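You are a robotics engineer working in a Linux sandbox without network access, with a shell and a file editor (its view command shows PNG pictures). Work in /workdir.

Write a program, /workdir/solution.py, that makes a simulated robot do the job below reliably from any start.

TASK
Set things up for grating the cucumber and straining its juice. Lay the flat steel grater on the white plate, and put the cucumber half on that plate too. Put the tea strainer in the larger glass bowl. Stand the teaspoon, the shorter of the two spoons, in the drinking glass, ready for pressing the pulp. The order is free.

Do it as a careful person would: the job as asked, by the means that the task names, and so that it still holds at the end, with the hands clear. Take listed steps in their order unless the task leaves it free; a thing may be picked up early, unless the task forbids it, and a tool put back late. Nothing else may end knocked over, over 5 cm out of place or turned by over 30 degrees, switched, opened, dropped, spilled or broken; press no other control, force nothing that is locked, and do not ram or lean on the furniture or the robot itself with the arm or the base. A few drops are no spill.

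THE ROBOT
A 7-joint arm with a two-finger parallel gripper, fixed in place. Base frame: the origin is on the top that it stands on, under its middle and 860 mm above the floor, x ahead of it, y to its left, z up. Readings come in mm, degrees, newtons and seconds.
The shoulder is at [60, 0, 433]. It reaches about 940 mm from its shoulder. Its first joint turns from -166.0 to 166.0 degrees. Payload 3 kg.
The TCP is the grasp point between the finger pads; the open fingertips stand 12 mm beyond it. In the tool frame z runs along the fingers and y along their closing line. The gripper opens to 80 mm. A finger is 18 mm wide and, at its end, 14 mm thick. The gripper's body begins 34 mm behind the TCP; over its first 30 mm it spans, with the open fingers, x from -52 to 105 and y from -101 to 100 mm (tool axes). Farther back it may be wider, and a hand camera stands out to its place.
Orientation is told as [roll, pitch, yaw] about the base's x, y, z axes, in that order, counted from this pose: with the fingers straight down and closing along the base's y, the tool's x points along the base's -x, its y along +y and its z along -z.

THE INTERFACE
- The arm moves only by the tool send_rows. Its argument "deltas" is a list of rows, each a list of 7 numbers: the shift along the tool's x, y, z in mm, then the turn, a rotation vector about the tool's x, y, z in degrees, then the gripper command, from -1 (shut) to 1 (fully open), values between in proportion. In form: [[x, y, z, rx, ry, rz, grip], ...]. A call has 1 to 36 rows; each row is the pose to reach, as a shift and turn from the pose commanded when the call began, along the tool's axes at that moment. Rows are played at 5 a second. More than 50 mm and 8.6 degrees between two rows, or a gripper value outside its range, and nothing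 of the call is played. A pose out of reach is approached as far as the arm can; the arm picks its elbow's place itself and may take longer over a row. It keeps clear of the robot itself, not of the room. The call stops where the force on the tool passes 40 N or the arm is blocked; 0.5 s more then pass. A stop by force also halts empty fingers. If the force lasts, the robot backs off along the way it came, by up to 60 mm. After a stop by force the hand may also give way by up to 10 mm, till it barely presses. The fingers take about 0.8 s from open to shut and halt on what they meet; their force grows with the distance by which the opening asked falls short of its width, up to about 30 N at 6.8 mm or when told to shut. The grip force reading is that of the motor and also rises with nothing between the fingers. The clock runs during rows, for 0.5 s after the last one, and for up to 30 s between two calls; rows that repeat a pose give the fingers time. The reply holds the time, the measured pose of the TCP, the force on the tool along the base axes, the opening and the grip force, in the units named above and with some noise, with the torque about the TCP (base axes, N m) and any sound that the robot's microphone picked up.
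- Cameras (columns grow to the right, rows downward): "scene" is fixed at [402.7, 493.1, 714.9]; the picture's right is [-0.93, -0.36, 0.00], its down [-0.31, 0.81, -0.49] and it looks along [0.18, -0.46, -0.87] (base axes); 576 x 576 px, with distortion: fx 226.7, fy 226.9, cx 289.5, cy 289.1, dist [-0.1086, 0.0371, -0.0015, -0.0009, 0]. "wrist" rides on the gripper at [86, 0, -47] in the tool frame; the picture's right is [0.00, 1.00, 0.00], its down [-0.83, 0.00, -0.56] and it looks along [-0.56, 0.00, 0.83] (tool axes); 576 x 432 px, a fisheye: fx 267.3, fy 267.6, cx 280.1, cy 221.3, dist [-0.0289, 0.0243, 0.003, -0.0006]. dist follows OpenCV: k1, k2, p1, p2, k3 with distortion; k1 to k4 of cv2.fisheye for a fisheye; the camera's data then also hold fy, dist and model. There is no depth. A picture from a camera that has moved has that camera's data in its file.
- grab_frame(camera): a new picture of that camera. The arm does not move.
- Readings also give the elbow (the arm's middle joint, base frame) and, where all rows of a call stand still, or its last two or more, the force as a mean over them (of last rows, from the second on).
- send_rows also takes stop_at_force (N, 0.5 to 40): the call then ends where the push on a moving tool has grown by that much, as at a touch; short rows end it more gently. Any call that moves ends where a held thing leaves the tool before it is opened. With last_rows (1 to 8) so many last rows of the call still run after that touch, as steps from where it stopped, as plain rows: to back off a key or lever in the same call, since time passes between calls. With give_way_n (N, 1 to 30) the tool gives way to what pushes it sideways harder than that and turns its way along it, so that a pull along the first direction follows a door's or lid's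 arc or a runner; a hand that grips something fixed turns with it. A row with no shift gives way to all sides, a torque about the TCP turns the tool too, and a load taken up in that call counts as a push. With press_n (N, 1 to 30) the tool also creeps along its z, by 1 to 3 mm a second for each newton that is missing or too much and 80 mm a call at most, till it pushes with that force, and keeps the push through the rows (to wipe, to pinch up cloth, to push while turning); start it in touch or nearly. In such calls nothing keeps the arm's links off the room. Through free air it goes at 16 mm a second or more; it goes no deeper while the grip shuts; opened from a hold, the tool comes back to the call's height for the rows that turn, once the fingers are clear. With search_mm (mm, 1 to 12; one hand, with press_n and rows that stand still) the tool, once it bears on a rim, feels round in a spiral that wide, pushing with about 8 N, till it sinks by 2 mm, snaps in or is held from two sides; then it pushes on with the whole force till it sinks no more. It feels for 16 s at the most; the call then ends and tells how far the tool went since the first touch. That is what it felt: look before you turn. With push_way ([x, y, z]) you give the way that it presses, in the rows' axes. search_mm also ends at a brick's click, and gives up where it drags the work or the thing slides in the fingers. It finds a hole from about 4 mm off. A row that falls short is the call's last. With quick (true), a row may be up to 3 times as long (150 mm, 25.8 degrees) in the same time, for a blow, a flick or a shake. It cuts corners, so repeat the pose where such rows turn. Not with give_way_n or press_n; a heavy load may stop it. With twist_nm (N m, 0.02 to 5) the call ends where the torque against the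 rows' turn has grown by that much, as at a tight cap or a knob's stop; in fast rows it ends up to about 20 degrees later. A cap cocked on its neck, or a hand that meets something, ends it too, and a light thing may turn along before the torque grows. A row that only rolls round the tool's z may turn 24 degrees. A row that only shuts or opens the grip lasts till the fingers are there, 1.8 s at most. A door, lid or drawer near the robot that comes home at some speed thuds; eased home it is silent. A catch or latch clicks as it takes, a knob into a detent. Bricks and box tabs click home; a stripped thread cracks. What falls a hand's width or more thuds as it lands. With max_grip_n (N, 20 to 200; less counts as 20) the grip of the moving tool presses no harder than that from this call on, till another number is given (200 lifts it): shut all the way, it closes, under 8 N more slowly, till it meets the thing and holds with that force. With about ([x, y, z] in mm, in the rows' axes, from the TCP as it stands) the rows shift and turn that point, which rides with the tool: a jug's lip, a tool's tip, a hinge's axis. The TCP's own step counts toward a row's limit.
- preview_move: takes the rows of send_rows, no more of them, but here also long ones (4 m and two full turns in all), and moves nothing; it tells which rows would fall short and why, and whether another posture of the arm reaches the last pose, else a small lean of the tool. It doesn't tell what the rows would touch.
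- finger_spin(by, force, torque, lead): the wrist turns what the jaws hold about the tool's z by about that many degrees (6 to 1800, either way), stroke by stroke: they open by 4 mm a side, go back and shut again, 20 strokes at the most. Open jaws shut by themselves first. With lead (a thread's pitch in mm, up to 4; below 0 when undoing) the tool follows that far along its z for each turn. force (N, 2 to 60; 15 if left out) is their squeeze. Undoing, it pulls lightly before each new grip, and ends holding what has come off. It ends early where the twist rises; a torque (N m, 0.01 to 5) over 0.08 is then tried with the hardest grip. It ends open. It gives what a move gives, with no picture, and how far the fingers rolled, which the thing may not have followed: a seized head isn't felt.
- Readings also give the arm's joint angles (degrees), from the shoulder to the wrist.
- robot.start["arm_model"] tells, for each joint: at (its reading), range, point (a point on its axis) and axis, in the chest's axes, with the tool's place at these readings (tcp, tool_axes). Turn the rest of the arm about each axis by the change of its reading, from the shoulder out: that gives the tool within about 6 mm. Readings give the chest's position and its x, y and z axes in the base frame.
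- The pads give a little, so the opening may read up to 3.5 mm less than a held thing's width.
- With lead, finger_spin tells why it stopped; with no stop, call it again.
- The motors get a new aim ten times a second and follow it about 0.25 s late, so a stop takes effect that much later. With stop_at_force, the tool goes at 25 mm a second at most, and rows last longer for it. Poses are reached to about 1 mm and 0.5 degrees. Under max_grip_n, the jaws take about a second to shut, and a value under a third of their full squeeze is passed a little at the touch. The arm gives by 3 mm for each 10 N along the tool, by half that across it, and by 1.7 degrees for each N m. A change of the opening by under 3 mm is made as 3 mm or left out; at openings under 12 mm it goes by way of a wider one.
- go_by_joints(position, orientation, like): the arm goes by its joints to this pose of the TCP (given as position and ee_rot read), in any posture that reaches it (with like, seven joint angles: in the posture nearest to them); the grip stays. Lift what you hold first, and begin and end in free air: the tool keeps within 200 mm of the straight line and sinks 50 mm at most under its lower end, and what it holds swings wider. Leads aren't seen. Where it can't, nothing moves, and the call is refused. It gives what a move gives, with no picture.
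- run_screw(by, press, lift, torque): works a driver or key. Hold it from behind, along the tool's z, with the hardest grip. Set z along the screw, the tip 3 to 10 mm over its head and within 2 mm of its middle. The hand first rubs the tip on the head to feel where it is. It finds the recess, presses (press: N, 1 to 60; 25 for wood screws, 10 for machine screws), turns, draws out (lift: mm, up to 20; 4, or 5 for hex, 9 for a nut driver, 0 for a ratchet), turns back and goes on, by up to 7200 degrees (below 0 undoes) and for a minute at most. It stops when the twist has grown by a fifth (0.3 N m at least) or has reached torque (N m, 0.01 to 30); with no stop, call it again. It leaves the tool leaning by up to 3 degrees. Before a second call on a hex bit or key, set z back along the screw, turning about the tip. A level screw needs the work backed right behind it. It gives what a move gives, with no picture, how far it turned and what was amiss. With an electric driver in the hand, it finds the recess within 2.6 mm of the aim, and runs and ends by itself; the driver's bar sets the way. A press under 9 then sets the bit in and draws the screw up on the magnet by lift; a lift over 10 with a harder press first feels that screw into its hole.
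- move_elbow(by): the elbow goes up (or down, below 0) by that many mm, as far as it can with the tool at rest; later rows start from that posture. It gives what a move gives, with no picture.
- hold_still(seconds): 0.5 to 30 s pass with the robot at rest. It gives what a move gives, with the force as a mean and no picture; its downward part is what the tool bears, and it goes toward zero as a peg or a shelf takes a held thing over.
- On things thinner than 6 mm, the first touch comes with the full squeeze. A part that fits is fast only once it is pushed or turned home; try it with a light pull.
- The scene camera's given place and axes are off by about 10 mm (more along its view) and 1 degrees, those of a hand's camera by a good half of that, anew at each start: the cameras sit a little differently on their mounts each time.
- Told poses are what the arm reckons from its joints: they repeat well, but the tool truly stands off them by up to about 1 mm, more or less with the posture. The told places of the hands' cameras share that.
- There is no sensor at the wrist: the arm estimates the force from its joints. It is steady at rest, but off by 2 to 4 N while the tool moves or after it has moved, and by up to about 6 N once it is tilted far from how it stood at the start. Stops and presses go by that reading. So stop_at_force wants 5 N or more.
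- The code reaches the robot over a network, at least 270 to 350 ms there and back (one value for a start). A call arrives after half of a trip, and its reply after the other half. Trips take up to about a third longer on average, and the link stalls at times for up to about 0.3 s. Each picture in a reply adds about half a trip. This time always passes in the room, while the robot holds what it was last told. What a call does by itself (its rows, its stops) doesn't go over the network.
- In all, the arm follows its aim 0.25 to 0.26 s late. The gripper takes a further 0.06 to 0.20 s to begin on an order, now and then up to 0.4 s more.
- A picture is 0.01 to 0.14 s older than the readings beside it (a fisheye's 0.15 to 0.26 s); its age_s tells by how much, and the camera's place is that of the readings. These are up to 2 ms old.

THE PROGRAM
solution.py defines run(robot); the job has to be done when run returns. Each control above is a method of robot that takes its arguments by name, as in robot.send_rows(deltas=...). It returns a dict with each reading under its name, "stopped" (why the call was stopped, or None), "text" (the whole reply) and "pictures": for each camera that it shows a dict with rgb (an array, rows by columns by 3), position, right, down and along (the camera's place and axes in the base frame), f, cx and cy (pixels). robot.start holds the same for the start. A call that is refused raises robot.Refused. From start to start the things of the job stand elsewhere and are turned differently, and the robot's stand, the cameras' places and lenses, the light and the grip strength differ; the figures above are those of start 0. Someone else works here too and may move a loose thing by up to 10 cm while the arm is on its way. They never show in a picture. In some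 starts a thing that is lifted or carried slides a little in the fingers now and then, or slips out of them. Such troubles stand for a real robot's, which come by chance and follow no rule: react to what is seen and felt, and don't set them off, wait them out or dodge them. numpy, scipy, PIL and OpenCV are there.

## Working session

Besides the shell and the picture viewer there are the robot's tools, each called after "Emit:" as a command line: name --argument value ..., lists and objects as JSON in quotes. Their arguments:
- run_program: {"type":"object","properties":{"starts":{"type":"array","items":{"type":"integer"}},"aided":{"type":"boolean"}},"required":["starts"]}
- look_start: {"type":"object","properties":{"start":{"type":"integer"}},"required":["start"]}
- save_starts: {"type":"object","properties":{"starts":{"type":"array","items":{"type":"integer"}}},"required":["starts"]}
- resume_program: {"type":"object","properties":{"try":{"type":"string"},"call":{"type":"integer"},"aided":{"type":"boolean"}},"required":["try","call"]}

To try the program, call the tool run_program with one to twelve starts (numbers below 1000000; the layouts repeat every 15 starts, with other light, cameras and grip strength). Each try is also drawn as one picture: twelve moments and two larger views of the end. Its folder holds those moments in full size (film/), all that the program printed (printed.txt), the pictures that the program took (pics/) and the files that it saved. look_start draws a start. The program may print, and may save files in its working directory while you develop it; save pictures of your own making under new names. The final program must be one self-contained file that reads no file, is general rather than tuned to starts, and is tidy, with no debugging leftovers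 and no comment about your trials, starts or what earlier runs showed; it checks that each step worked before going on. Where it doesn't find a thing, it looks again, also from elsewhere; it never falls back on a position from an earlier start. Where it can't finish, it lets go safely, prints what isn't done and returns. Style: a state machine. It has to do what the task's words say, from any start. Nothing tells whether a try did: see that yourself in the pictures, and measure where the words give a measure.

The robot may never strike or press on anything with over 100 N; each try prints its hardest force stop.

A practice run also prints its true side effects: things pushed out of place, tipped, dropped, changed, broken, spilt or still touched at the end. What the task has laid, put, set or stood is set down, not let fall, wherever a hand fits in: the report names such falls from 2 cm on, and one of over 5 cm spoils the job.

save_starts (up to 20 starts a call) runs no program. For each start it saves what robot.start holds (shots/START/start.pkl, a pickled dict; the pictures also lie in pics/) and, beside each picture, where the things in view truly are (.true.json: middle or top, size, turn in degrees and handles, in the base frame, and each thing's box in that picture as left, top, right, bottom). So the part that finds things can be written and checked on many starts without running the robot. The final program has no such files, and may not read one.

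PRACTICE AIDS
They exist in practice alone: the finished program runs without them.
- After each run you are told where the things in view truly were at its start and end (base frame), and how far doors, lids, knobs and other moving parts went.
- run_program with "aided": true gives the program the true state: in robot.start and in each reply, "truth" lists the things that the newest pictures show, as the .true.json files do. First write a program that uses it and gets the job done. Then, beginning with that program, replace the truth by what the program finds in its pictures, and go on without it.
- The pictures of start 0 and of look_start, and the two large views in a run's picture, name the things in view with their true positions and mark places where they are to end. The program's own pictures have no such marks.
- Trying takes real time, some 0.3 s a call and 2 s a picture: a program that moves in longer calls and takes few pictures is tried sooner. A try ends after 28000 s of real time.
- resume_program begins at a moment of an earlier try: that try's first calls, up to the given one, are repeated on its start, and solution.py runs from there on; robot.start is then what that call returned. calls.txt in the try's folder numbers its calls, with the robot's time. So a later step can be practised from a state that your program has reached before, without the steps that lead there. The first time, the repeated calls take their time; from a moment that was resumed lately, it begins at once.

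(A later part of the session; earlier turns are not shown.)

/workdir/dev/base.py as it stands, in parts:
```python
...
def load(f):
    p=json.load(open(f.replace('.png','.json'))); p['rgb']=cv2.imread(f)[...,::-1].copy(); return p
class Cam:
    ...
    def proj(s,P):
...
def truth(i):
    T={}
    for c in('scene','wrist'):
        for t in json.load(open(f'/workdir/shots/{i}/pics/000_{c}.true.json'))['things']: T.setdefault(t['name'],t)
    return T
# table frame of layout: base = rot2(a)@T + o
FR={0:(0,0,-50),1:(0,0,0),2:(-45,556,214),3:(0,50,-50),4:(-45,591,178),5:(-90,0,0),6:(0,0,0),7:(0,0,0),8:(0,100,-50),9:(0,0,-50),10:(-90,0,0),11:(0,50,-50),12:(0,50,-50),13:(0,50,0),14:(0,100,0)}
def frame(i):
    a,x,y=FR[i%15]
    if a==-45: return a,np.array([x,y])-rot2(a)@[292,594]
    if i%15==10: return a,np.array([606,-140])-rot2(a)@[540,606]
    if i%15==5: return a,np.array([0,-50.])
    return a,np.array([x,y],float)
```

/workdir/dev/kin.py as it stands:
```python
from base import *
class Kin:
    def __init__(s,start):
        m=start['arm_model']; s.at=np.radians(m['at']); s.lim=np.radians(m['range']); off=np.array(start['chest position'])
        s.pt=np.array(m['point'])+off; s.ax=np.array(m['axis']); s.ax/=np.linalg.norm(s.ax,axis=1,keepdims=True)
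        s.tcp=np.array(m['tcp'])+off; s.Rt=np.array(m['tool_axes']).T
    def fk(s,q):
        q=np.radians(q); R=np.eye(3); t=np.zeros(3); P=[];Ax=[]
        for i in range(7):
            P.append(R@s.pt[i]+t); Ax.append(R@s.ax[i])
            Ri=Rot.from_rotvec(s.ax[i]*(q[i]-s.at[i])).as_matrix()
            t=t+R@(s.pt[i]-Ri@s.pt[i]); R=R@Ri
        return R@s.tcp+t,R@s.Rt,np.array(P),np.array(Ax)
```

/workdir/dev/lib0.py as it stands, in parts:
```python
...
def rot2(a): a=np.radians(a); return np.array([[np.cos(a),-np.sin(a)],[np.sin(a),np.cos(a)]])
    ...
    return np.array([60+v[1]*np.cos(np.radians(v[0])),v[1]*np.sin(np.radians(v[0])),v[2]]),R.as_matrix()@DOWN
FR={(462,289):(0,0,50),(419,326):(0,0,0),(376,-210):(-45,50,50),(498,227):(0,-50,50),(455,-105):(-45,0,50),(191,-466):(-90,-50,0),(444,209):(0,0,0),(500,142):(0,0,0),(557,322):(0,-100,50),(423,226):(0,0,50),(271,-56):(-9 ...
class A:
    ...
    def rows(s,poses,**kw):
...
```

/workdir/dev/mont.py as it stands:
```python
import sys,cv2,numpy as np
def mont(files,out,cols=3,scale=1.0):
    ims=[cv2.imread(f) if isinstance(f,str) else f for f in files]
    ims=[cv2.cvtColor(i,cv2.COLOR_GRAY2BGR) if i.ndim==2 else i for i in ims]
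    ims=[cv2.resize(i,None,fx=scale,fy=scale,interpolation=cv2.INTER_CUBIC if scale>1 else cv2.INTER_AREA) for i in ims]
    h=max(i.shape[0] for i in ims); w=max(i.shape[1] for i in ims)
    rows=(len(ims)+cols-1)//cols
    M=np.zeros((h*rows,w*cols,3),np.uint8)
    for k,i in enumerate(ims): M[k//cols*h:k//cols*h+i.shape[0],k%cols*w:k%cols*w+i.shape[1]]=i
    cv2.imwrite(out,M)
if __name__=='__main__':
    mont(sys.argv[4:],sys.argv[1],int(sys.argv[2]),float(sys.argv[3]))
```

View /workdir/pics/a.png

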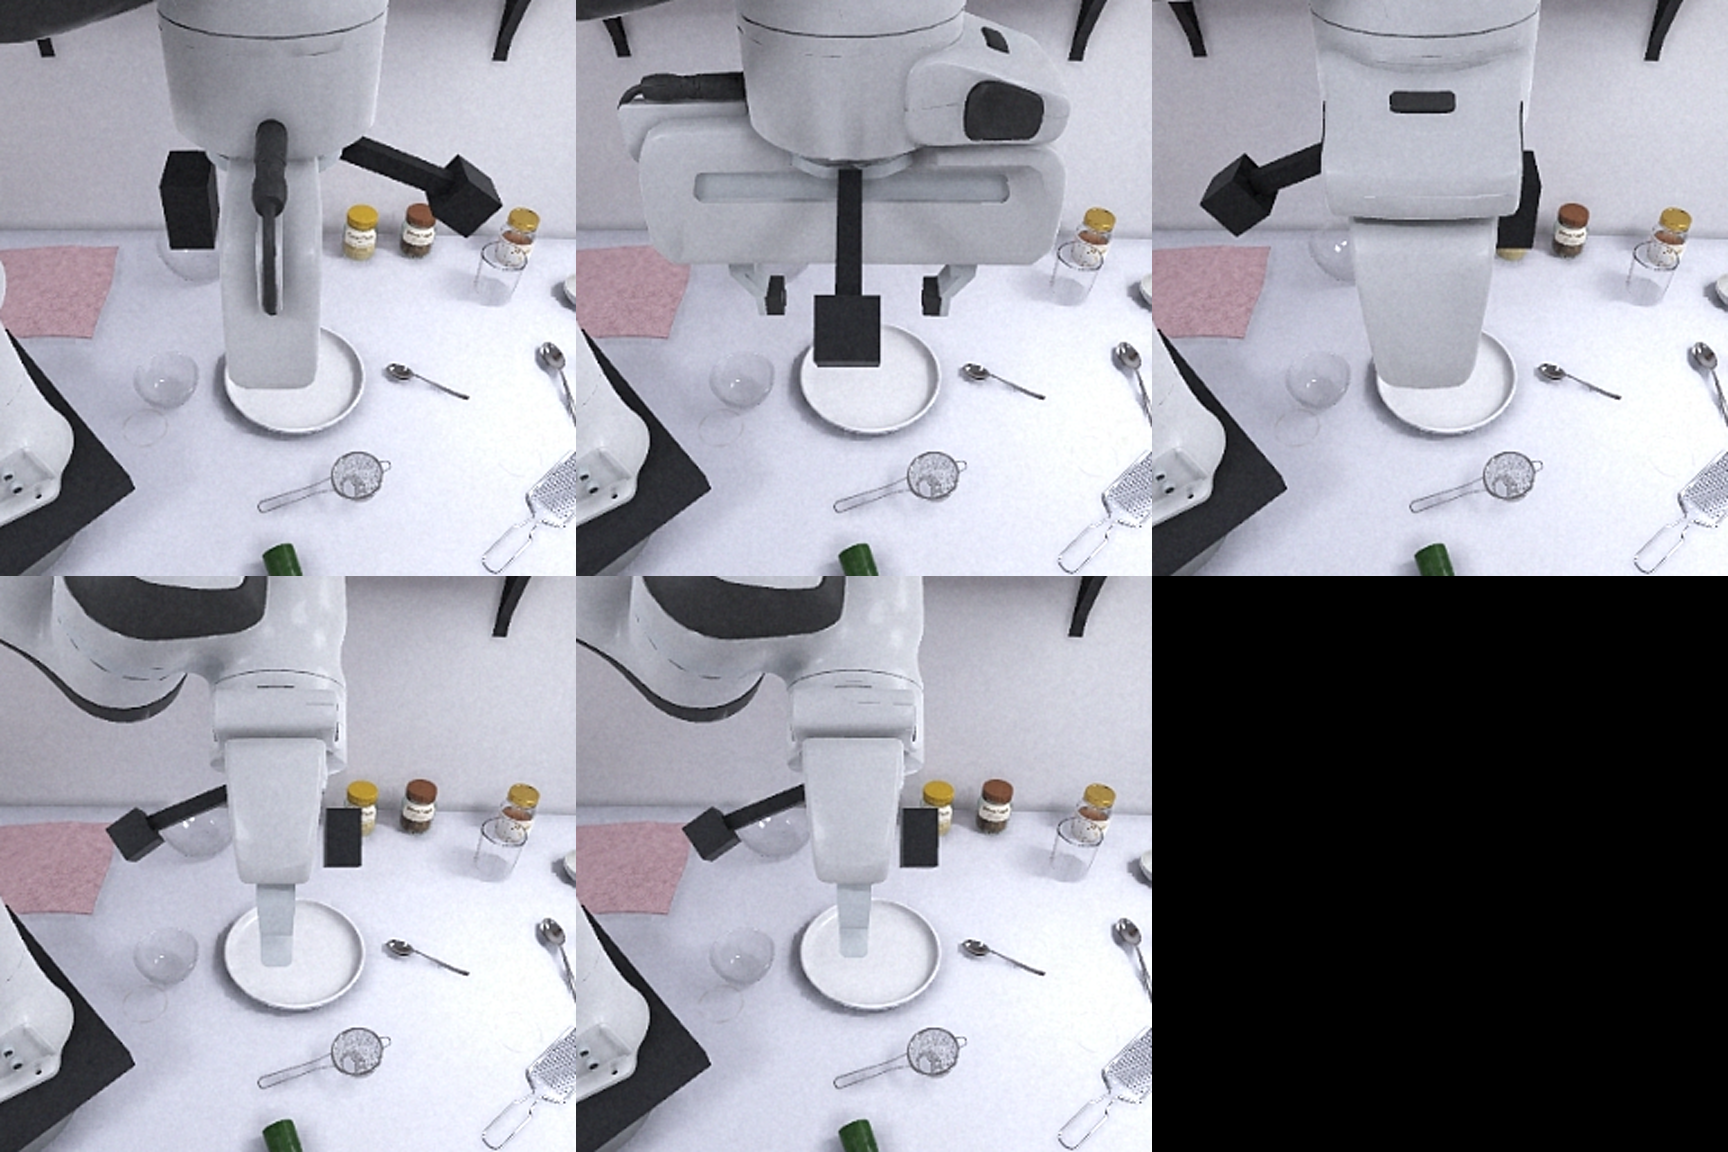

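```bash
cd /workdir/dev; sed -i 's/FR={0:(0,0,-50)/FR={0:(0,0,0)/' base.py; sed -i 's/(462,289):(0,0,50)/(462,289):(0,0,0)/' lib0.py
cat > ctl.py <<'EOF'
from kin import *
D=pickle.load(open('../runs/003_start4/data.pkl','rb'))
K=Kin(D['start'])
def fk(q):
    R=np.eye(3); t=np.zeros(3); P=[];Ax=[]
    for i in range(7):
        P.append(R@K.pt[i]+t); Ax.append(R@K.ax[i])
        Ri=cv2.Rodrigues(K.ax[i]*(q[i]-K.at[i]))[0]
        t=t+R@(K.pt[i]-Ri@K.pt[i]); R=R@Ri
    return R@K.tcp+t,R@K.Rt,np.array(P),np.array(Ax)
def sim(q,poses,W=np.ones(7),gain=0,rest=None,sub=2):
    q=np.radians(q)
    for p,R in poses:
        for it in range(sub):
            pp,RR,P,Ax=fk(q); J=np.vstack([np.cross(Ax,pp-P).T/1000,Ax.T])
            e=np.r_[(p-pp)/1000,cv2.Rodrigues(R@RR.T)[0][:,0]]
            Ji=(W[:,None]*J.T)@np.linalg.inv((J*W)@J.T+1e-6*np.eye(6))
            dq=Ji@e
            if gain: dq+=(np.eye(7)-Ji@J)@(gain*(rest-q))
            q=q+dq
    return np.degrees(q)
if __name__=='__main__':
  np.set_printoptions(suppress=True,linewidth=200)
  for q0,ch,q1 in D['log'][:45]:
    print(len(ch),np.array(q1),(sim(q0,ch)-q1).round(1))
EOF
python3 ctl.py
```

```text
15 [-33.3 -38.4 -29.  148.6 -18.8  67.   16. ] [ 0.2  0.2 -0.  -0.2 -0.2  0.3  0.5]
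27 [  10.   -67.7  -49.7  137.1  -45.2   97.4 -158. ] [ 0.2 -0.2  0.1  0.  -0.2  0.2  0.5]
12 [ -8.6 -51.3 -42.6 139.3 -32.   84.4 -80.9] [-0.3 -0.   0.2  0.1  0.1 -0.1 -0.3]
12 [-29.8 -40.8 -28.6 140.8 -18.7  77.1  -4. ] [-0.1 -0.   0.1  0.   0.  -0.  -0.1]
8 [-38.6 -35.3  -6.9 155.7 -53.2  69.9  23.9] [-0.1  0.   0.2 -0.   0.   0.3 -0.1]
5 [-38.6 -35.1  -6.8 155.5 -53.2  70.3  23.7] [-0.  -0.2  0.   0.2 -0.  -0.1  0.1]
5 [-38.6 -35.1  -6.8 155.5 -53.2  70.3  23.8] [-0.  -0.2 -0.   0.2 -0.  -0.1 -0. ]
11 [-29.7 -12.4 -39.4 161.9 -16.3  28.9  11.5] [ 0.4 -0.3 -0.6  0.1 -0.7 -0.   0.5]
15 [-56.6  28.4   0.5 151.9  46.2  -0.5  51.6] [ 2.4  0.2 -1.4 -0.8  5.5  1.1 -4.3]
16 [-62.3  28.1   0.6 153.1  10.3  -1.2  -8.1] [ 0.1 -0.1 -0.1  0.1 -0.4 -0.1  0.4]
8 [   4.8   45.5  -46.3  148.9  137.    28.5 -100.8] [ -77.4   -7.9   55.6   13.2 -129.3  -68.1   91.8]
20 [   2.9   44.7  -46.5  146.    90.6   30.7 -150.6] [ 0.4  0.1 -0.3  0.  -0.1  0.2  0.3]
17 [ -60.5   27.6    4.4  155.6   34.6   -4.1 -207.2] [ 53.3  10.7 -43.   -7.8  54.2  26.9 -36.8]
36 [ -8.7   7.2 -32.3 156.5  11.9  17.8  74.9] [ 24.9   4.1 -21.6  -0.9  15.9   2.1 -11.3]
3 [-20.9  22.2 -14.1 151.5  36.6   8.6  64.3] [ 1.5  0.3 -1.1 -0.3  2.7  0.5 -2.2]
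14 [-41.5  20.1  -1.2 155.1   7.8   4.9  -6. ] [ 0.3 -0.  -0.5  0.1 -0.8 -0.2  0.8]
6 [  22.3   36.1  -46.9  151.2  135.5   22.4 -105.3] [ -73.7   -5.9   54.7   14.9 -129.4  -58.6   98.8]
18 [  18.1   36.9  -49.7  146.3   75.6   28.2 -144.4] [ 0.6  0.5 -0.6 -0.1  0.1  0.6  0.1]
14 [ -20.5   23.2  -15.8  149.7   38.9    9.8 -209.1] [ 27.6   7.6 -23.4  -3.7  26.1  11.2 -17.8]
36 [ -1.2  58.8 -54.9  93.2  54.7  58.7  40.9] [ 2.8  3.9 -4.9 -0.4  5.7  3.4 -2.3]
5 [ -6.5  70.9 -52.2  82.5  62.   58.   62.6] [-0.3 -0.6  0.8  0.3 -1.  -0.7  0.3]
14 [-11.8  61.7 -42.   90.   51.1  49.  -27. ] [ 0.7  0.6 -1.  -0.2  1.2  0.8 -0.6]
6 [-12.2  53.5 -30.3 106.6  77.9  17.5 -54.4] [-0.6 -0.3  0.7  0.1 -0.4 -0.3 -0.3]
18 [ -22.9   59.4  -31.6   85.1   38.3   46.4 -111.9] [-0.6 -0.3  0.8 -0.2 -0.9  0.   0.5]
14 [ -33.8   58.1  -16.7   79.5   20.    45.2 -190.5] [ 0.3  0.2 -0.3 -0.1  0.5  0.2 -0.1]
36 [ 28.3  51.8 -58.8 111.6  58.   52.5  54.4] [-0.3 -0.1  0.3 -0.1 -0.6  0.1  0.2]
3 [ 20.4  63.  -47.5 105.6  67.5  45.4  50.1] [-0.  -0.1 -0.  -0.1 -0.4  0.1  0.5]
16 [ 11.9  56.7 -37.4 105.   54.5  38.6 -32.8] [ 0.1 -0.1  0.   0.1  0.3 -0.2 -0.4]
8 [  4.6  49.7 -21.7 113.2  92.3  10.  -72.2] [-0.4 -0.1  0.4 -0.  -0.6 -0.1  0.4]
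20 [   2.2   50.   -25.4  108.5   40.4   30.6 -115.5] [-0.4 -0.   0.3 -0.1 -0.7 -0.   0.5]
17 [ -12.8   45.4  -11.4  111.8   19.3   24.5 -193. ] [-0.2 -0.   0.2  0.   0.2  0.1 -0.2]
36 [ 64.5  26.8 -65.8 148.1  52.9  31.3  42.8] [ 0.3  0.3 -0.1 -0.1  0.1  0.1  0.2]
3 [ 62.1  31.5 -59.9 147.7  62.5  30.6  52.4] [-0.6 -0.9  0.5  0.2 -0.9 -0.7  0.4]
12 [ 46.7  16.3 -50.5 157.9  47.8  17.2 -34.4] [ 0.   0.1  0.1 -0.   0.4 -0.2 -0.1]
13 [  18.2   16.3  -32.7  151.7   30.8   17.1 -118.4] [ 1.1  0.1 -0.9 -0.1  1.4 -0.  -0.9]
12 [   3.9   17.7  -16.   145.3   15.6   18.4 -191.4] [-1.3 -0.1  1.2  0.1 -1.2 -0.3  1. ]
33 [ 67.   24.8 -43.6 136.2  34.9  30.   17.2] [13.1  6.7 -4.2 -3.8  9.7  3.5 44.9]
7 [ 61.1  21.  -32.1 139.5  26.4  25.  -19. ] [ 1.2  0.3 -1.1 -0.1  1.6  0.1 -1. ]
4 [ -1.3  24.4  37.  151.2  55.5 -20.  -51.4] [-15.5   2.4  15.9   1.6  -6.9  -4.2   5. ]
16 [  39.2   21.2  -15.3  135.1   13.2   25.1 -102.6] [ 2.1  0.1 -1.9 -0.1  1.4  0.1 -0.8]
23 [ 34.5  28.4 -18.3 125.5  20.3  25.3 -88.1] [-24.4  34.  -14.2 -48.2  28.4   7.2  62.4]
22 [ 35.6  27.1 -19.8 126.   18.5  26.6 -86.4] [-30.6  10.1 -24.8   3.   32.2   6.7  51.8]
4 [ 35.5  27.1 -19.8 126.1  18.5  26.6 -86.5] [ 0.1 -0.   0.  -0.1 -0.  -0.   0.1]
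4 [ 35.5  27.1 -19.8 126.1  18.5  26.6 -86.5] [ 0.1 -0.   0.  -0.1 -0.  -0.   0.1]
4 [ 35.5  27.1 -19.8 126.1  18.5  26.6 -86.5] [ 0.1 -0.   0.  -0.1 -0.  -0.   0.1]
```

```bash
cd /workdir/dev
cat > room.py <<'EOF'
from base import *
from scipy.optimize import least_squares
import itertools
def scenecam(i):
    p=load(f'../shots/{i}/pics/000_scene.png'); th=[t for t in json.load(open(f'../shots/{i}/pics/000_scene.true.json'))['things'] if 'size' in t and t['name']!='cucumber half']
    def res(c):
        cam=Cam(p,c); r=[]
        for t in th:
            k=np.array(list(itertools.product((-.5,.5),repeat=3)))*t['size']; k[:,:2]=k[:,:2]@rot2(t['yaw']).T
            uv,ok=cam.proj(k+t['centre'])
            if ok.all(): r+=list(np.r_[uv.min(0),uv.max(0)]-t['box'])
            else: r+=[0]*4
        return np.r_[r,c[:3]/30,c[3:]/3]
    s=least_squares(res,np.zeros(6),loss='soft_l1'); return Cam(p,s.x),s
def box(x0,x1,y0,y1,z0,z1):
    c=np.array(list(itertools.product((x0,x1),(y0,y1),(z0,z1))),float)
    return [(c[a],c[b]) for a in range(8) for b in range(a+1,8) if bin(a^b).count('1')==1]
if __name__=='__main__':
    ims=[]
    for i in map(int,sys.argv[1:]):
        cam,s=scenecam(i); print(i,s.x.round(1),np.abs(s.fun).mean().round(2))
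        a,o=frame(i); im=cv2.resize(cam.rgb[...,::-1],None,fx=2,fy=2,interpolation=cv2.INTER_CUBIC)
        def draw(segs,T,col):
            for u,v in segs:
                P=np.linspace(u,v,60)
                if T: P[:,:2]=P[:,:2]@rot2(a).T+o
                uv,ok=cam.proj(P)
                for q in uv[ok]: cv2.circle(im,tuple(int(v) for v in (q*2+1)),1,col,-1)
        draw(box(-230,1270,-120,680,0,0),1,(0,0,255)); draw(box(-130,870,505,685,545,570),1,(0,160,0))
        draw(box(45,55,675,685,400,545),1,(255,0,0)); draw(box(695,705,675,685,400,545),1,(255,0,0))
        draw(box(-200,135,-165,165,75,100),0,(0,255,255))
        ims.append(im[:900])
    mont(ims,'../pics/a.png',2,0.85)
EOF
python3 room.py 4 6 8 10; python3 -c "
import pickle
print([(pickle.load(open(f'../shots/{i}/start.pkl','rb'))['chest position'],pickle.load(open(f'../shots/{i}/start.pkl','rb'))['arm_model']['point'][0]) for i in range(15)])"
```

```text
4 [ 0.  -0.  -0.   0.1  0.2  0.1] 3.55
6 [  0.7  27.9 -15.8   1.3  -0.9  -0.2] 2.22
8 [21.6 31.5  1.7  2.1  0.8 -0.9] 2.36
10 [ -3.6   7.2 -22.4   1.3   0.6   0.5] 2.32
[([-0.1, 0.0, 433.1], [60.0, 0.0, 0.0]), ([0.2, 0.0, 432.8], [60.0, 0.0, 0.0]), ([-0.1, 0.0, 432.8], [60.0, 0.0, 0.0]), ([0.1, -0.2, 432.8], [60.0, 0.0, 0.0]), ([-0.1, 0.0, 433.0], [60.0, 0.0, 0.0]), ([-0.0, 0.1, 433.0], [60.0, 0.0, 0.0]), ([-0.0, -0.1, 433.1], [60.0, 0.0, 0.0]), ([-0.1, 0.1, 432.9], [60.0, 0.0, 0.0]), ([0.1, -0.0, 432.9], [60.0, 0.0, 0.0]), ([0.1, -0.1, 433.0], [60.0, 0.0, 0.0]), ([0.1, -0.1, 433.0], [60.0, 0.0, 0.0]), ([0.2, 0.1, 433.0], [60.0, 0.0, 0.0]), ([0.0, 0.1, 433.0], [60.0, 0.0, 0.0]), ([-0.2, 0.0, 432.9], [60.0, 0.0, 0.0]), ([-0.1, 0.2, 433.2], [60.0, 0.0, 0.0])]
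```

View /workdir/pics/a.png

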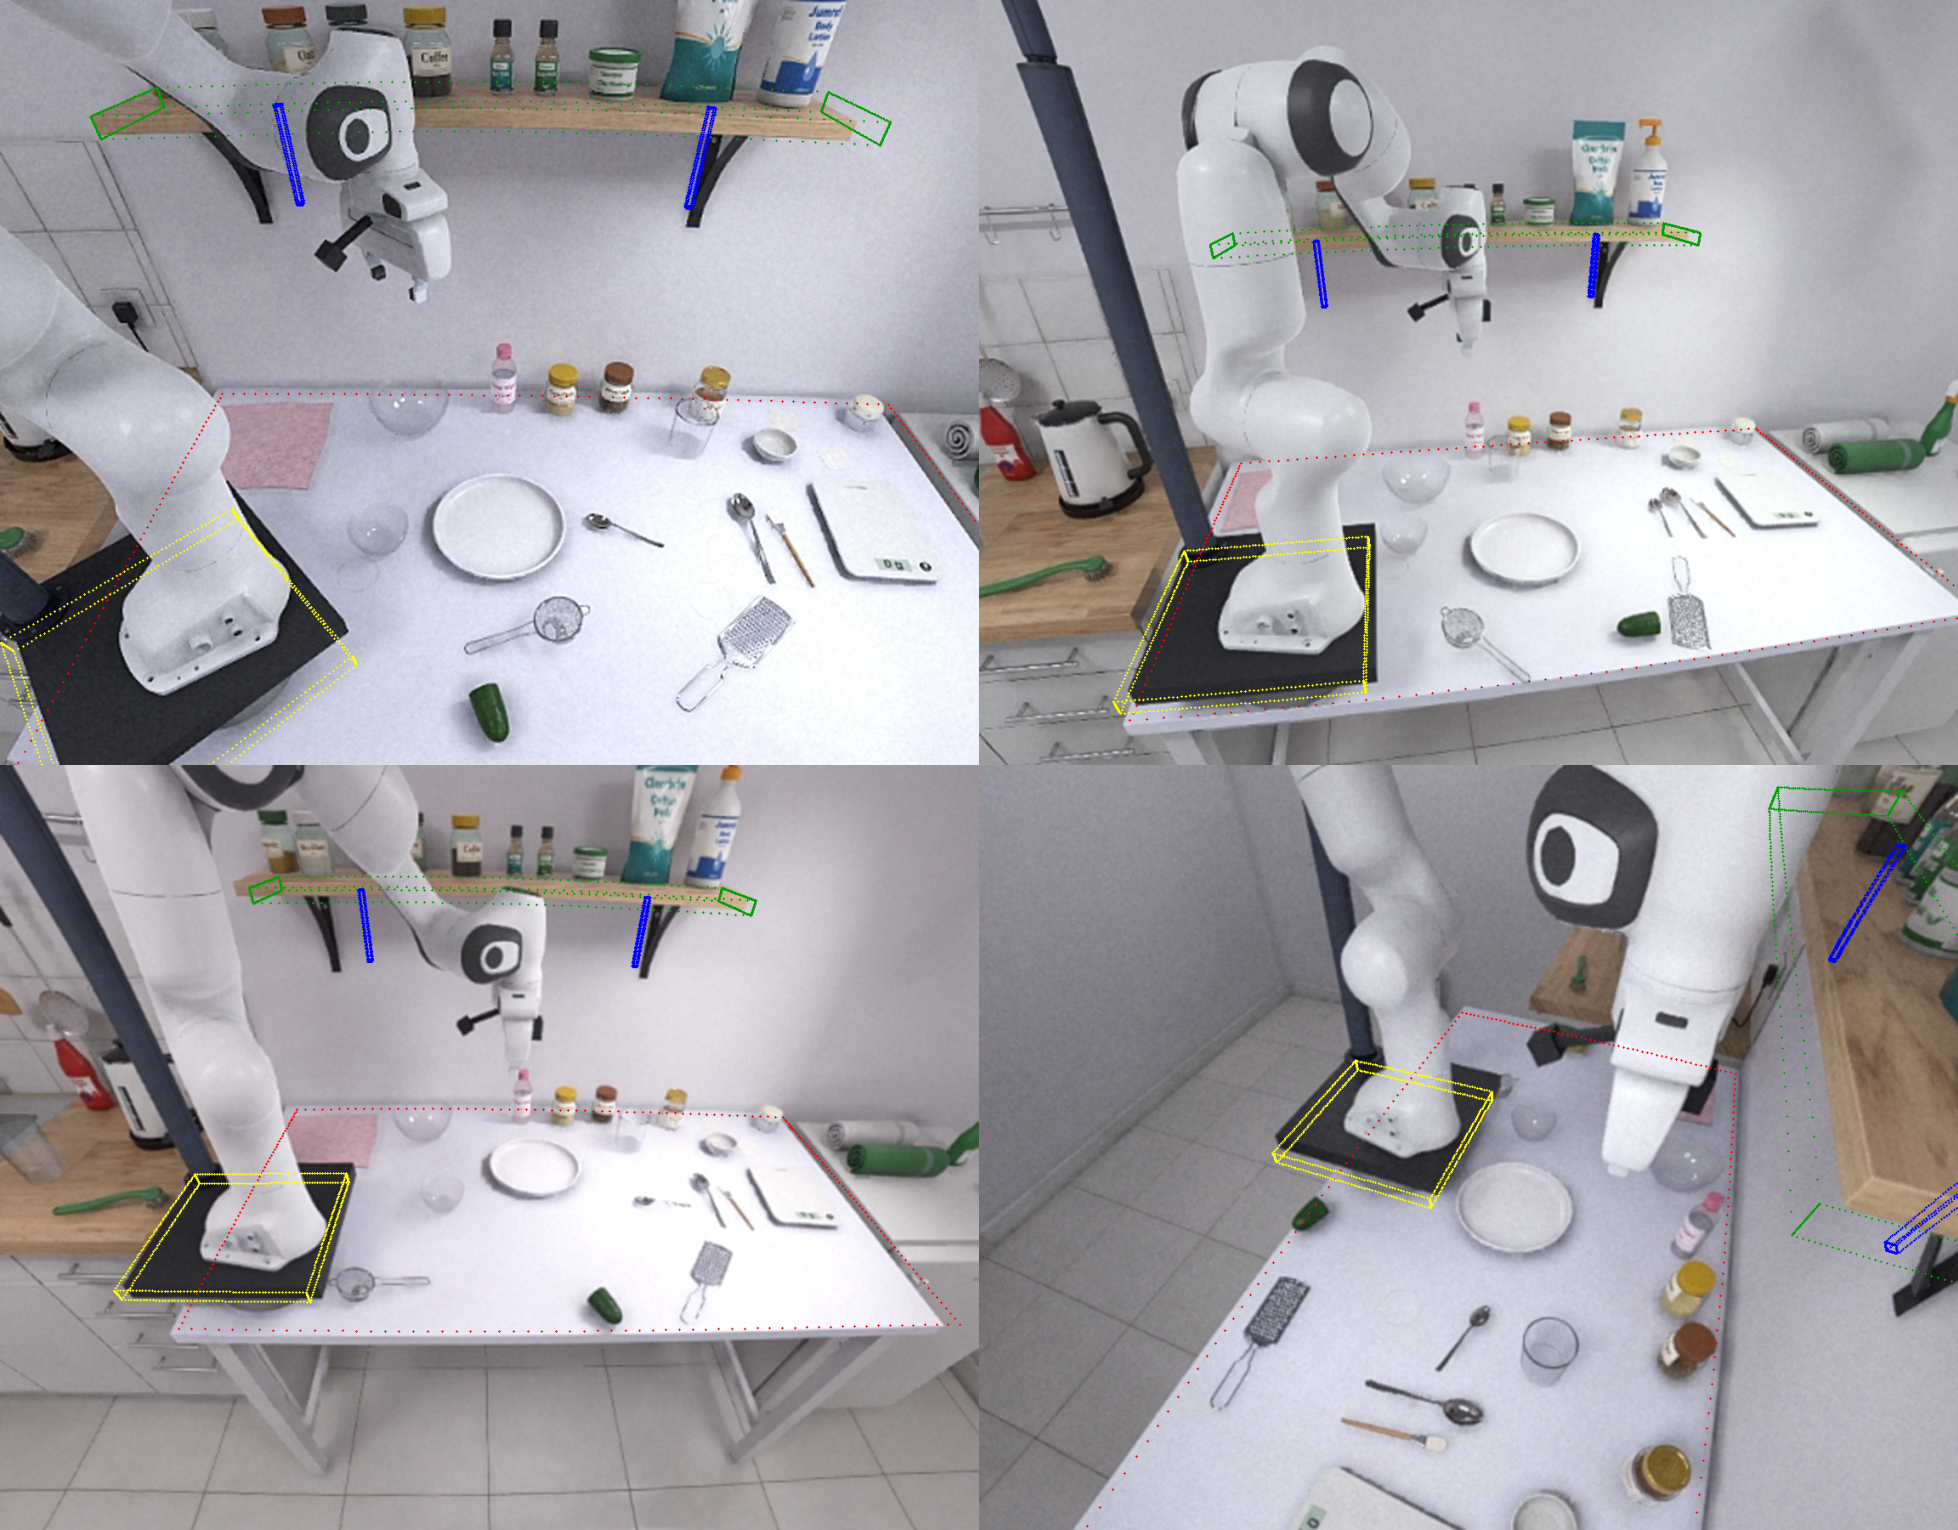

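```bash
cd /workdir/dev; cat > room2.py <<'EOF'
from base import *
from scipy.optimize import least_squares
org={4:(0,0),6:(979,0),8:(0,765),10:(979,765)}
obs={4:dict(sLb=(98,134),sRb=(852,139),sRt=(855,118),bL=(266,222),bR=(693,226),pFR=(347,630),tBR=(888,401),plate=(499,523),bottle=(504,346)),
6:dict(sRb=(1688,238),bR=(1598,307),pFR=(1376,663),pFRb=(1376,682),pFL=(1375,524),pBR=(1132,686),tFL=(1125,725),plate=(1525,545),bottle=(1473,403)),
8:dict(sLb=(237,896),sRb=(744,909),bL=(336,971),bR=(643,977),tFL=(172,1333),tFR=(942,1326),pFL=(355,1163),pFR=(323,1283),pBR=(123,1281),plate=(535,1165),bottle=(523,1070)),
10:dict(sRt=(1851,1178),sRb=(1843,1201),bR=(1905,1312),pBR=(1277,1137),pFR=(1438,1185),pFL=(1503,1073),tFL=(1460,1008),tBL=(1740,1068),plate=(1516,1206),bottle=(1714,1195))}
names=['sx0','sx1','sy','sz0','sz1','bx0','bx1','wy','bz','tx0','tx1','ty0','ty1','px0','px1','py0','py1','pz0','pz1']
x0=[-150,850,505,545,570,0,700,690,380,-230,1270,-120,680,-200,150,-150,200,75,100]
bot={4:(688,123),6:(400,621),8:(537,550),10:(600,-29)}
def res(x):
    v=dict(zip(names,x)); globals().update(v); r=[]
    PT=dict(sLb=(sx0,sy,sz0),sRb=(sx1,sy,sz0),sRt=(sx1,sy,sz1),bL=(bx0,wy,bz),bR=(bx1,wy,bz),tBR=(tx1,ty1,0),tBL=(tx0,ty1,0),tFL=(tx0,ty0,0),tFR=(tx1,ty0,0))
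    PB=dict(pFR=(px1,py0,pz1),pFRb=(px1,py0,pz0),pFL=(px1,py1,pz1),pBR=(px0,py0,pz1))
    for k,i in enumerate(obs):
        c=x[19+6*k:25+6*k]; cam=Cam(pics[i],c); a,o=frame(i); r+=list(c[:3]/10)+list(c[3:]/0.7)
        for n,uv in obs[i].items():
            if n in PT: P=np.array(PT[n],float); P[:2]=rot2(a)@P[:2]+o
            elif n in PB: P=np.array(PB[n],float)
            elif n=='plate': P=np.array([*truth(i)['plate']['centre'][:2],22.])
            else: P=np.array([*bot[i],152.])
            r+=list(cam.proj(P)[0]-((np.array(uv)-org[i])/1.7-0.3))
    return np.array(r+[sz1-570])
pics={i:load(f'../shots/{i}/pics/000_scene.png') for i in obs}
s=least_squares(res,np.r_[x0,np.zeros(24)],loss='soft_l1'); print(dict(zip(names,s.x.round().tolist())),np.abs(s.fun).mean(),np.abs(s.fun).max()); print(s.x[19:].reshape(4,6).round(1))
EOF
python3 room2.py
```

```text
{'sx0': -146.0, 'sx1': 846.0, 'sy': 518.0, 'sz0': 554.0, 'sz1': 570.0, 'bx0': -34.0, 'bx1': 733.0, 'wy': 708.0, 'bz': 361.0, 'tx0': -244.0, 'tx1': 1267.0, 'ty0': -113.0, 'ty1': 686.0, 'px0': -188.0, 'px1': 151.0, 'py0': -133.0, 'py1': 203.0, 'pz0': 72.0, 'pz1': 111.0} 0.7974549456064808 5.64705777416907
[[  9.8   2.  -14.7  -0.1  -0.2   0.1]
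 [ -1.3  -1.9 -15.   -0.   -0.8  -0.1]
 [  3.6 -10.4  -1.3   0.2   1.8  -0.8]
 [  7.5   2.2  -4.2   1.1   0.5   0.5]]
```

```bash
cd /workdir/dev
cat > s1_arm.py <<'EOF'
import itertools
from dataclasses import dataclass, field

import cv2
import numpy as np
from scipy import ndimage
from scipy.optimize import least_squares
from scipy.spatial.transform import Rotation

# Lengths are in mm, angles in degrees, places in the base frame. The table top is z = 0.

UP = np.array([0.0, 0.0, 1.0])


# ---------------------------------------------------------------- geometry

def turn(axis, angle):
    """Rotation matrices about the x, y or z axis (0, 1, 2) for an array of angles."""
    angle = np.radians(angle)
    i, j = (axis + 1) % 3, (axis + 2) % 3
    m = np.zeros(np.shape(angle) + (3, 3))
    m[..., axis, axis] = 1
    m[..., i, i] = m[..., j, j] = np.cos(angle)
    m[..., j, i] = np.sin(angle)
    m[..., i, j] = -np.sin(angle)
    return m


def frame(place=(0, 0, 0), yaw=0.0, pitch=0.0, roll=0.0):
    """4 x 4 poses; the arguments broadcast. A positive pitch lowers the x axis."""
    axes = turn(2, yaw) @ turn(1, pitch) @ turn(0, roll)
    place = np.asarray(place, float)
    pose = np.zeros(np.broadcast_shapes(axes.shape[:-2], place.shape[:-1]) + (4, 4))
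    pose[..., :3, :3], pose[..., :3, 3], pose[..., 3, 3] = axes, place, 1
    return pose


def apply(pose, points):
    return np.asarray(points) @ np.swapaxes(pose[..., :3, :3], -1, -2) + pose[..., None, :3, 3]


def shifted(pose, by):
    pose = pose.copy()
    pose[..., :3, 3] += by
    return pose


def heading(vector):
    return np.degrees(np.arctan2(vector[..., 1], vector[..., 0]))


def unit(angle):
    return turn(2, angle)[..., 0]


def wrap(angle):
    return (angle + 180) % 360 - 180


def length(vector):
    return np.linalg.norm(vector, axis=-1)


def pose_gap(a, b):
    """Distance and angle between two poses."""
    return length(a[:3, 3] - b[:3, 3]), np.degrees(Rotation.from_matrix(a[:3, :3].T @ b[:3, :3]).magnitude())


def between(a, b, step, angle_step=6.0):
    """Poses along the straight way from a to b, the last of them b."""
    distance, angle = pose_gap(a, b)
    count = max(1, int(np.ceil(max(distance / step, angle / angle_step))))
    share = np.arange(1, count + 1)[:, None] / count
    poses = frame(a[:3, 3] + share * (b[:3, 3] - a[:3, 3]))
    spin = Rotation.from_matrix(a[:3, :3].T @ b[:3, :3]).as_rotvec()
    poses[:, :3, :3] = a[:3, :3] @ Rotation.from_rotvec(share * spin).as_matrix()
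    return poses


def combinations(*values):
    """One array for each argument; together they run through all combinations."""
    return np.array(list(itertools.product(*values)), float).T


# ---------------------------------------------------------------- the arm

SHOULDER = np.array([60.0, 0.0, 433.0])
UPPER_ARM, FOREARM, ELBOW_OFFSET, WRIST_OFFSET, TOOL_LENGTH = 316.0, 384.0, 82.5, 88.0, 207.0
LINK_STEPS = np.array([[0, 0, 0], [0, 0, 0], [ELBOW_OFFSET, 0, UPPER_ARM], [-ELBOW_OFFSET, 0, FOREARM],
                       [0, 0, 0], [-WRIST_OFFSET, 0, 0], [0, 0, TOOL_LENGTH]])
JOINT_AXES = (2, 1, 2, 1, 2, 1, 2)
JOINT_LOW = np.array([-160, -95, -160, 34, -160, -27, -203])
JOINT_HIGH = np.array([160, 95, 160, 168, 160, 150, 113])
DOWN = frame(pitch=180)
FULL_OPENING = 80.0
FINGERTIP = np.array([9.0, 14.0, 12.0])     # half its width, its thickness, its length beyond the TCP

# Balls (x, y, z, radius) that cover the links, each in the frame of its own joint.
LINK_BALLS = {
    2: [(0, 0, 170, 65), (20, 20, 250, 68), (82, 50, 316, 62)],
    3: [(0, -50, 0, 62), (-60, -10, 70, 66), (-82, 0, 130, 62)],
    4: [(0, 0, -200, 58), (0, 45, -150, 56), (0, 75, -90, 52), (0, 80, -35, 52), (0, 78, 0, 56)],
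    5: [(0, 0, 0, 58), (-45, 0, 0, 56), (-88, 0, 20, 50), (-88, 0, -35, 52)],
}
HAND_BALLS = np.array(
    [(x, y, -46, 12) for x in (-9, 9) for y in np.linspace(-90, 90, 11)]
    + [(0, y, -72, 29) for y in np.linspace(-75, 75, 5)]
    + [(0, 0, -125, 47), (0, 70, -125, 36), (0, -75, -105, 22),
       (91, 0, -54, 20), (66, 0, -69, 10), (44, 0, -80, 12), (-40, 0, -64, 19), (-40, 0, -82, 19)])


def finger_balls(opening):
    return np.array([(x, side * (opening / 2 + y), z, radius) for side in (-1, 1)
                     for x, y, z, radius in [(-3, 7, 5, 7), (3, 7, 5, 7), (0, 8, -6, 9), (0, 14, -17, 10),
                                             (0, 17, -27, 11)]])


def fingertip_corners(opening):
    x, y = combinations((-FINGERTIP[0], FINGERTIP[0]), (-opening / 2 - FINGERTIP[1], opening / 2 + FINGERTIP[1]))
    return np.column_stack([x, y, np.full(4, FINGERTIP[2])])


def link_frames(joints):
    """The frames of the seven joints and of the TCP, for joint angles of shape (..., 7)."""
    joints = np.asarray(joints, float)
    frames = np.zeros(joints.shape[:-1] + (8, 4, 4))
    frames[..., 3, 3] = 1
    axes, place = np.eye(3), SHOULDER
    for i in range(7):
        axes = axes @ turn(JOINT_AXES[i], joints[..., i])
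        frames[..., i, :3, :3], frames[..., i, :3, 3] = axes, place
        place = place + axes @ LINK_STEPS[i]
    frames[..., 7, :3, :3], frames[..., 7, :3, 3] = axes, place
    return frames


def tool_pose(joints):
    return link_frames(joints)[..., 7, :, :]


def postures(poses):
    """All postures that reach each of the poses, by steps of the last joint: (pose index, joints)."""
    last = np.arange(JOINT_LOW[6], JOINT_HIGH[6], 3.0)
    axes = poses[:, None, :3, :3] @ turn(2, -last)
    reach = poses[:, None, :3, 3] - TOOL_LENGTH * axes[..., 2] + WRIST_OFFSET * axes[..., 0] - SHOULDER
    upper, fore = np.hypot(UPPER_ARM, ELBOW_OFFSET), np.hypot(FOREARM, ELBOW_OFFSET)
    bend = ((reach ** 2).sum(-1) - upper ** 2 - fore ** 2) / (2 * upper * fore)
    q4 = np.arccos(np.clip(bend, -1, 1)) + np.arctan(ELBOW_OFFSET / UPPER_ARM) + np.arctan(ELBOW_OFFSET / FOREARM)
    across = ELBOW_OFFSET * (np.cos(q4) - 1) - UPPER_ARM * np.sin(q4)
    along = ELBOW_OFFSET * np.sin(q4) + UPPER_ARM * np.cos(q4) + FOREARM
    local = np.einsum("nkij,nki->nkj", axes, reach)
    sine = -local[..., 1] / across
    index, k = np.nonzero((abs(bend) < 1) & (abs(sine) < 1))
    q5 = np.arcsin(sine[index, k])
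    q5, index, k = np.r_[q5, np.pi - q5], np.r_[index, index], np.r_[k, k]
    q6 = np.arctan2(across[index, k] * np.cos(q5), along[index, k]) - np.arctan2(*local[index, k].T[[0, 2]])
    q4, q5, q6 = np.degrees(q4[index, k]), wrap(np.degrees(q5)), wrap(np.degrees(q6))
    m = axes[index, k] @ turn(1, -q6) @ turn(2, -q5) @ turn(1, -q4)
    sign = np.where(m[:, 2, 0] <= 0, 1, -1)
    q1 = heading(sign[:, None] * m[:, :2, 2])
    q2 = sign * np.degrees(np.arccos(np.clip(m[:, 2, 2], -1, 1)))
    q3 = np.degrees(np.arctan2(sign * m[:, 2, 1], -sign * m[:, 2, 0]))
    joints = np.column_stack([q1, q2, q3, q4, q5, q6, last[k]])
    inside = within_limits(joints)
    return index[inside], joints[inside]


def within_limits(joints, slack=0.0):
    return ((joints > JOINT_LOW - slack) & (joints < JOINT_HIGH + slack)).all(-1)


def awkwardness(joints):
    """Grows as the elbow swings aside, the wrist rolls over or a joint nears its limit."""
    room = np.minimum(joints - JOINT_LOW, JOINT_HIGH - joints)
    swing = joints[..., 2] * np.sin(np.radians(np.maximum(abs(joints[..., 1]), 15)))
    return (swing / 25) ** 2 + (joints[..., 4] / 90) ** 2 + (np.maximum(0, 1 - room / 15) ** 2).sum(-1)


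def follow(joints, poses):
    """The postures that the arm takes along rows (least joint motion), or None if it falls short."""
    joints, way = np.array(joints, float), []
    for pose in poses:
        for _ in range(4):
            frames = link_frames(joints)
            axes, tool = frames[np.arange(7), :3, JOINT_AXES], frames[7]
            jacobian = np.vstack([np.cross(axes, tool[:3, 3] - frames[:7, :3, 3]).T / 1000, axes.T])
            error = np.r_[(pose[:3, 3] - tool[:3, 3]) / 1000, cv2.Rodrigues(pose[:3, :3] @ tool[:3, :3].T)[0][:, 0]]
            if length(error) < 2e-4:
                break
            step = jacobian.T @ np.linalg.solve(jacobian @ jacobian.T + 1e-6 * np.eye(6), error)
            joints = joints + np.degrees(step)
        if length(error) > 3e-3 or not within_limits(joints, slack=3.0):
            return None
        way.append(joints)
    return np.array(way)


def arm_balls(frames):
    """Middles and radii of the balls round the links, for link frames."""
    balls = [np.array(b, float) for b in LINK_BALLS.values()]
    middles = [apply(frames[..., i, :, :], b[:, :3]) for i, b in zip(LINK_BALLS, balls)]
    return np.concatenate(middles, -2), np.concatenate(balls)[:, 3]
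EOF
cat > ov.py <<'EOF'
from base import *
from s1_arm import *
D=pickle.load(open('../runs/003_start4/data.pkl','rb'))
ims=[]
for s in D['shots']:
    T=tool_pose(s['q']); e=length(T[:3,3]-s['pose'][0]); i,J=postures(T[None]); d=abs(J-s['q']).max(1).min() if len(J) else -1
    print(round(e,1),round(d,1),np.abs(tool_pose(J)-T).max().round(5),end=' | ')
for s in D['shots'][:4]+[dict(pic=pickle.load(open(f'../shots/{i}/start.pkl','rb'))['pictures']['scene'],q=pickle.load(open(f'../shots/{i}/start.pkl','rb'))['joint angles'],c=c) for i,c in((6,[-1.3,-1.9,-15,0,-.8,-.1]),(8,[3.6,-10.4,-1.3,.2,1.8,-.8]))]:
    cam=Cam(s['pic'],np.array(s.get('c',[9.8,2,-14.7,-.1,-.2,.1]))); F=link_frames(s['q']); M,r=arm_balls(F); H=np.vstack([HAND_BALLS,finger_balls(80)])
    M=np.vstack([M,apply(F[7],H[:,:3])]); r=np.r_[r,H[:,3]]
    im=cv2.resize(cam.rgb[...,::-1],None,fx=1.5,fy=1.5,interpolation=cv2.INTER_CUBIC); mask=np.zeros(im.shape[:2],np.uint8)
    for m,rr in zip(M,r):
        v=m-cam.C; L=length(v); v/=L; a=np.cross(v,[0,1,0.3]); a/=length(a); b=np.cross(v,a); t=np.linspace(0,6.283,40)[:,None]
        if L<rr*1.2: continue
        uv,ok=cam.proj(cam.C+v*np.sqrt(L*L-rr*rr)+rr*(np.cos(t)*a+np.sin(t)*b))
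        if ok.any(): cv2.fillPoly(mask,[(np.clip(uv,-500,1000)*1.5).astype(np.int32)],255)
    im[cv2.Canny(mask,50,100)>0]=(0,0,255); ims.append(im[:520,:700])
mont(ims,'../pics/a.png',3,0.9)
EOF
python3 ov.py
```

```text
0.3 0.0 0.0 | 0.6 1.3 0.0 | 0.3 1.8 0.0 | 0.5 3.9 0.0 | 0.4 4.6 0.0 | 0.2 0.5 0.0 | 0.3 0.1 0.0 | 0.2 0.2 0.0 | 0.4 17.1 0.0 | 0.6 9.0 0.0 | 0.3 0.4 0.0 | 0.9 1.3 0.0 | 0.2 1.3 0.0 | 0.2 4.1 0.0 | 0.4 12.3 0.0 | 0.7 4.7 0.0 | 0.2 2.4 0.0 | 0.5 4.2 0.0 | 0.3 2.4 0.0 | 0.9 1.0 0.0 | 0.3 3.5 0.0 | 0.7 1.7 0.0 | 0.3 9.7 0.0 | 1.0 0.9 0.0 | 0.7 1.5 0.0 | 0.4 0.7 0.0 | 0.3 0.9 0.0 | 0.8 1.0 0.0 | 0.3 0.7 0.0 | 0.4 1.8 0.0 | 0.2 1.7 0.0 | 0.6 1.4 0.0 | 0.7 2.5 0.0 | 0.8 1.3 0.0 | 1.0 0.8 0.0 | 1.0 0.8 0.0 | 1.0 0.8 0.0 | 0.9 0.8 0.0 | 0.9 0.8 0.0 | 
```

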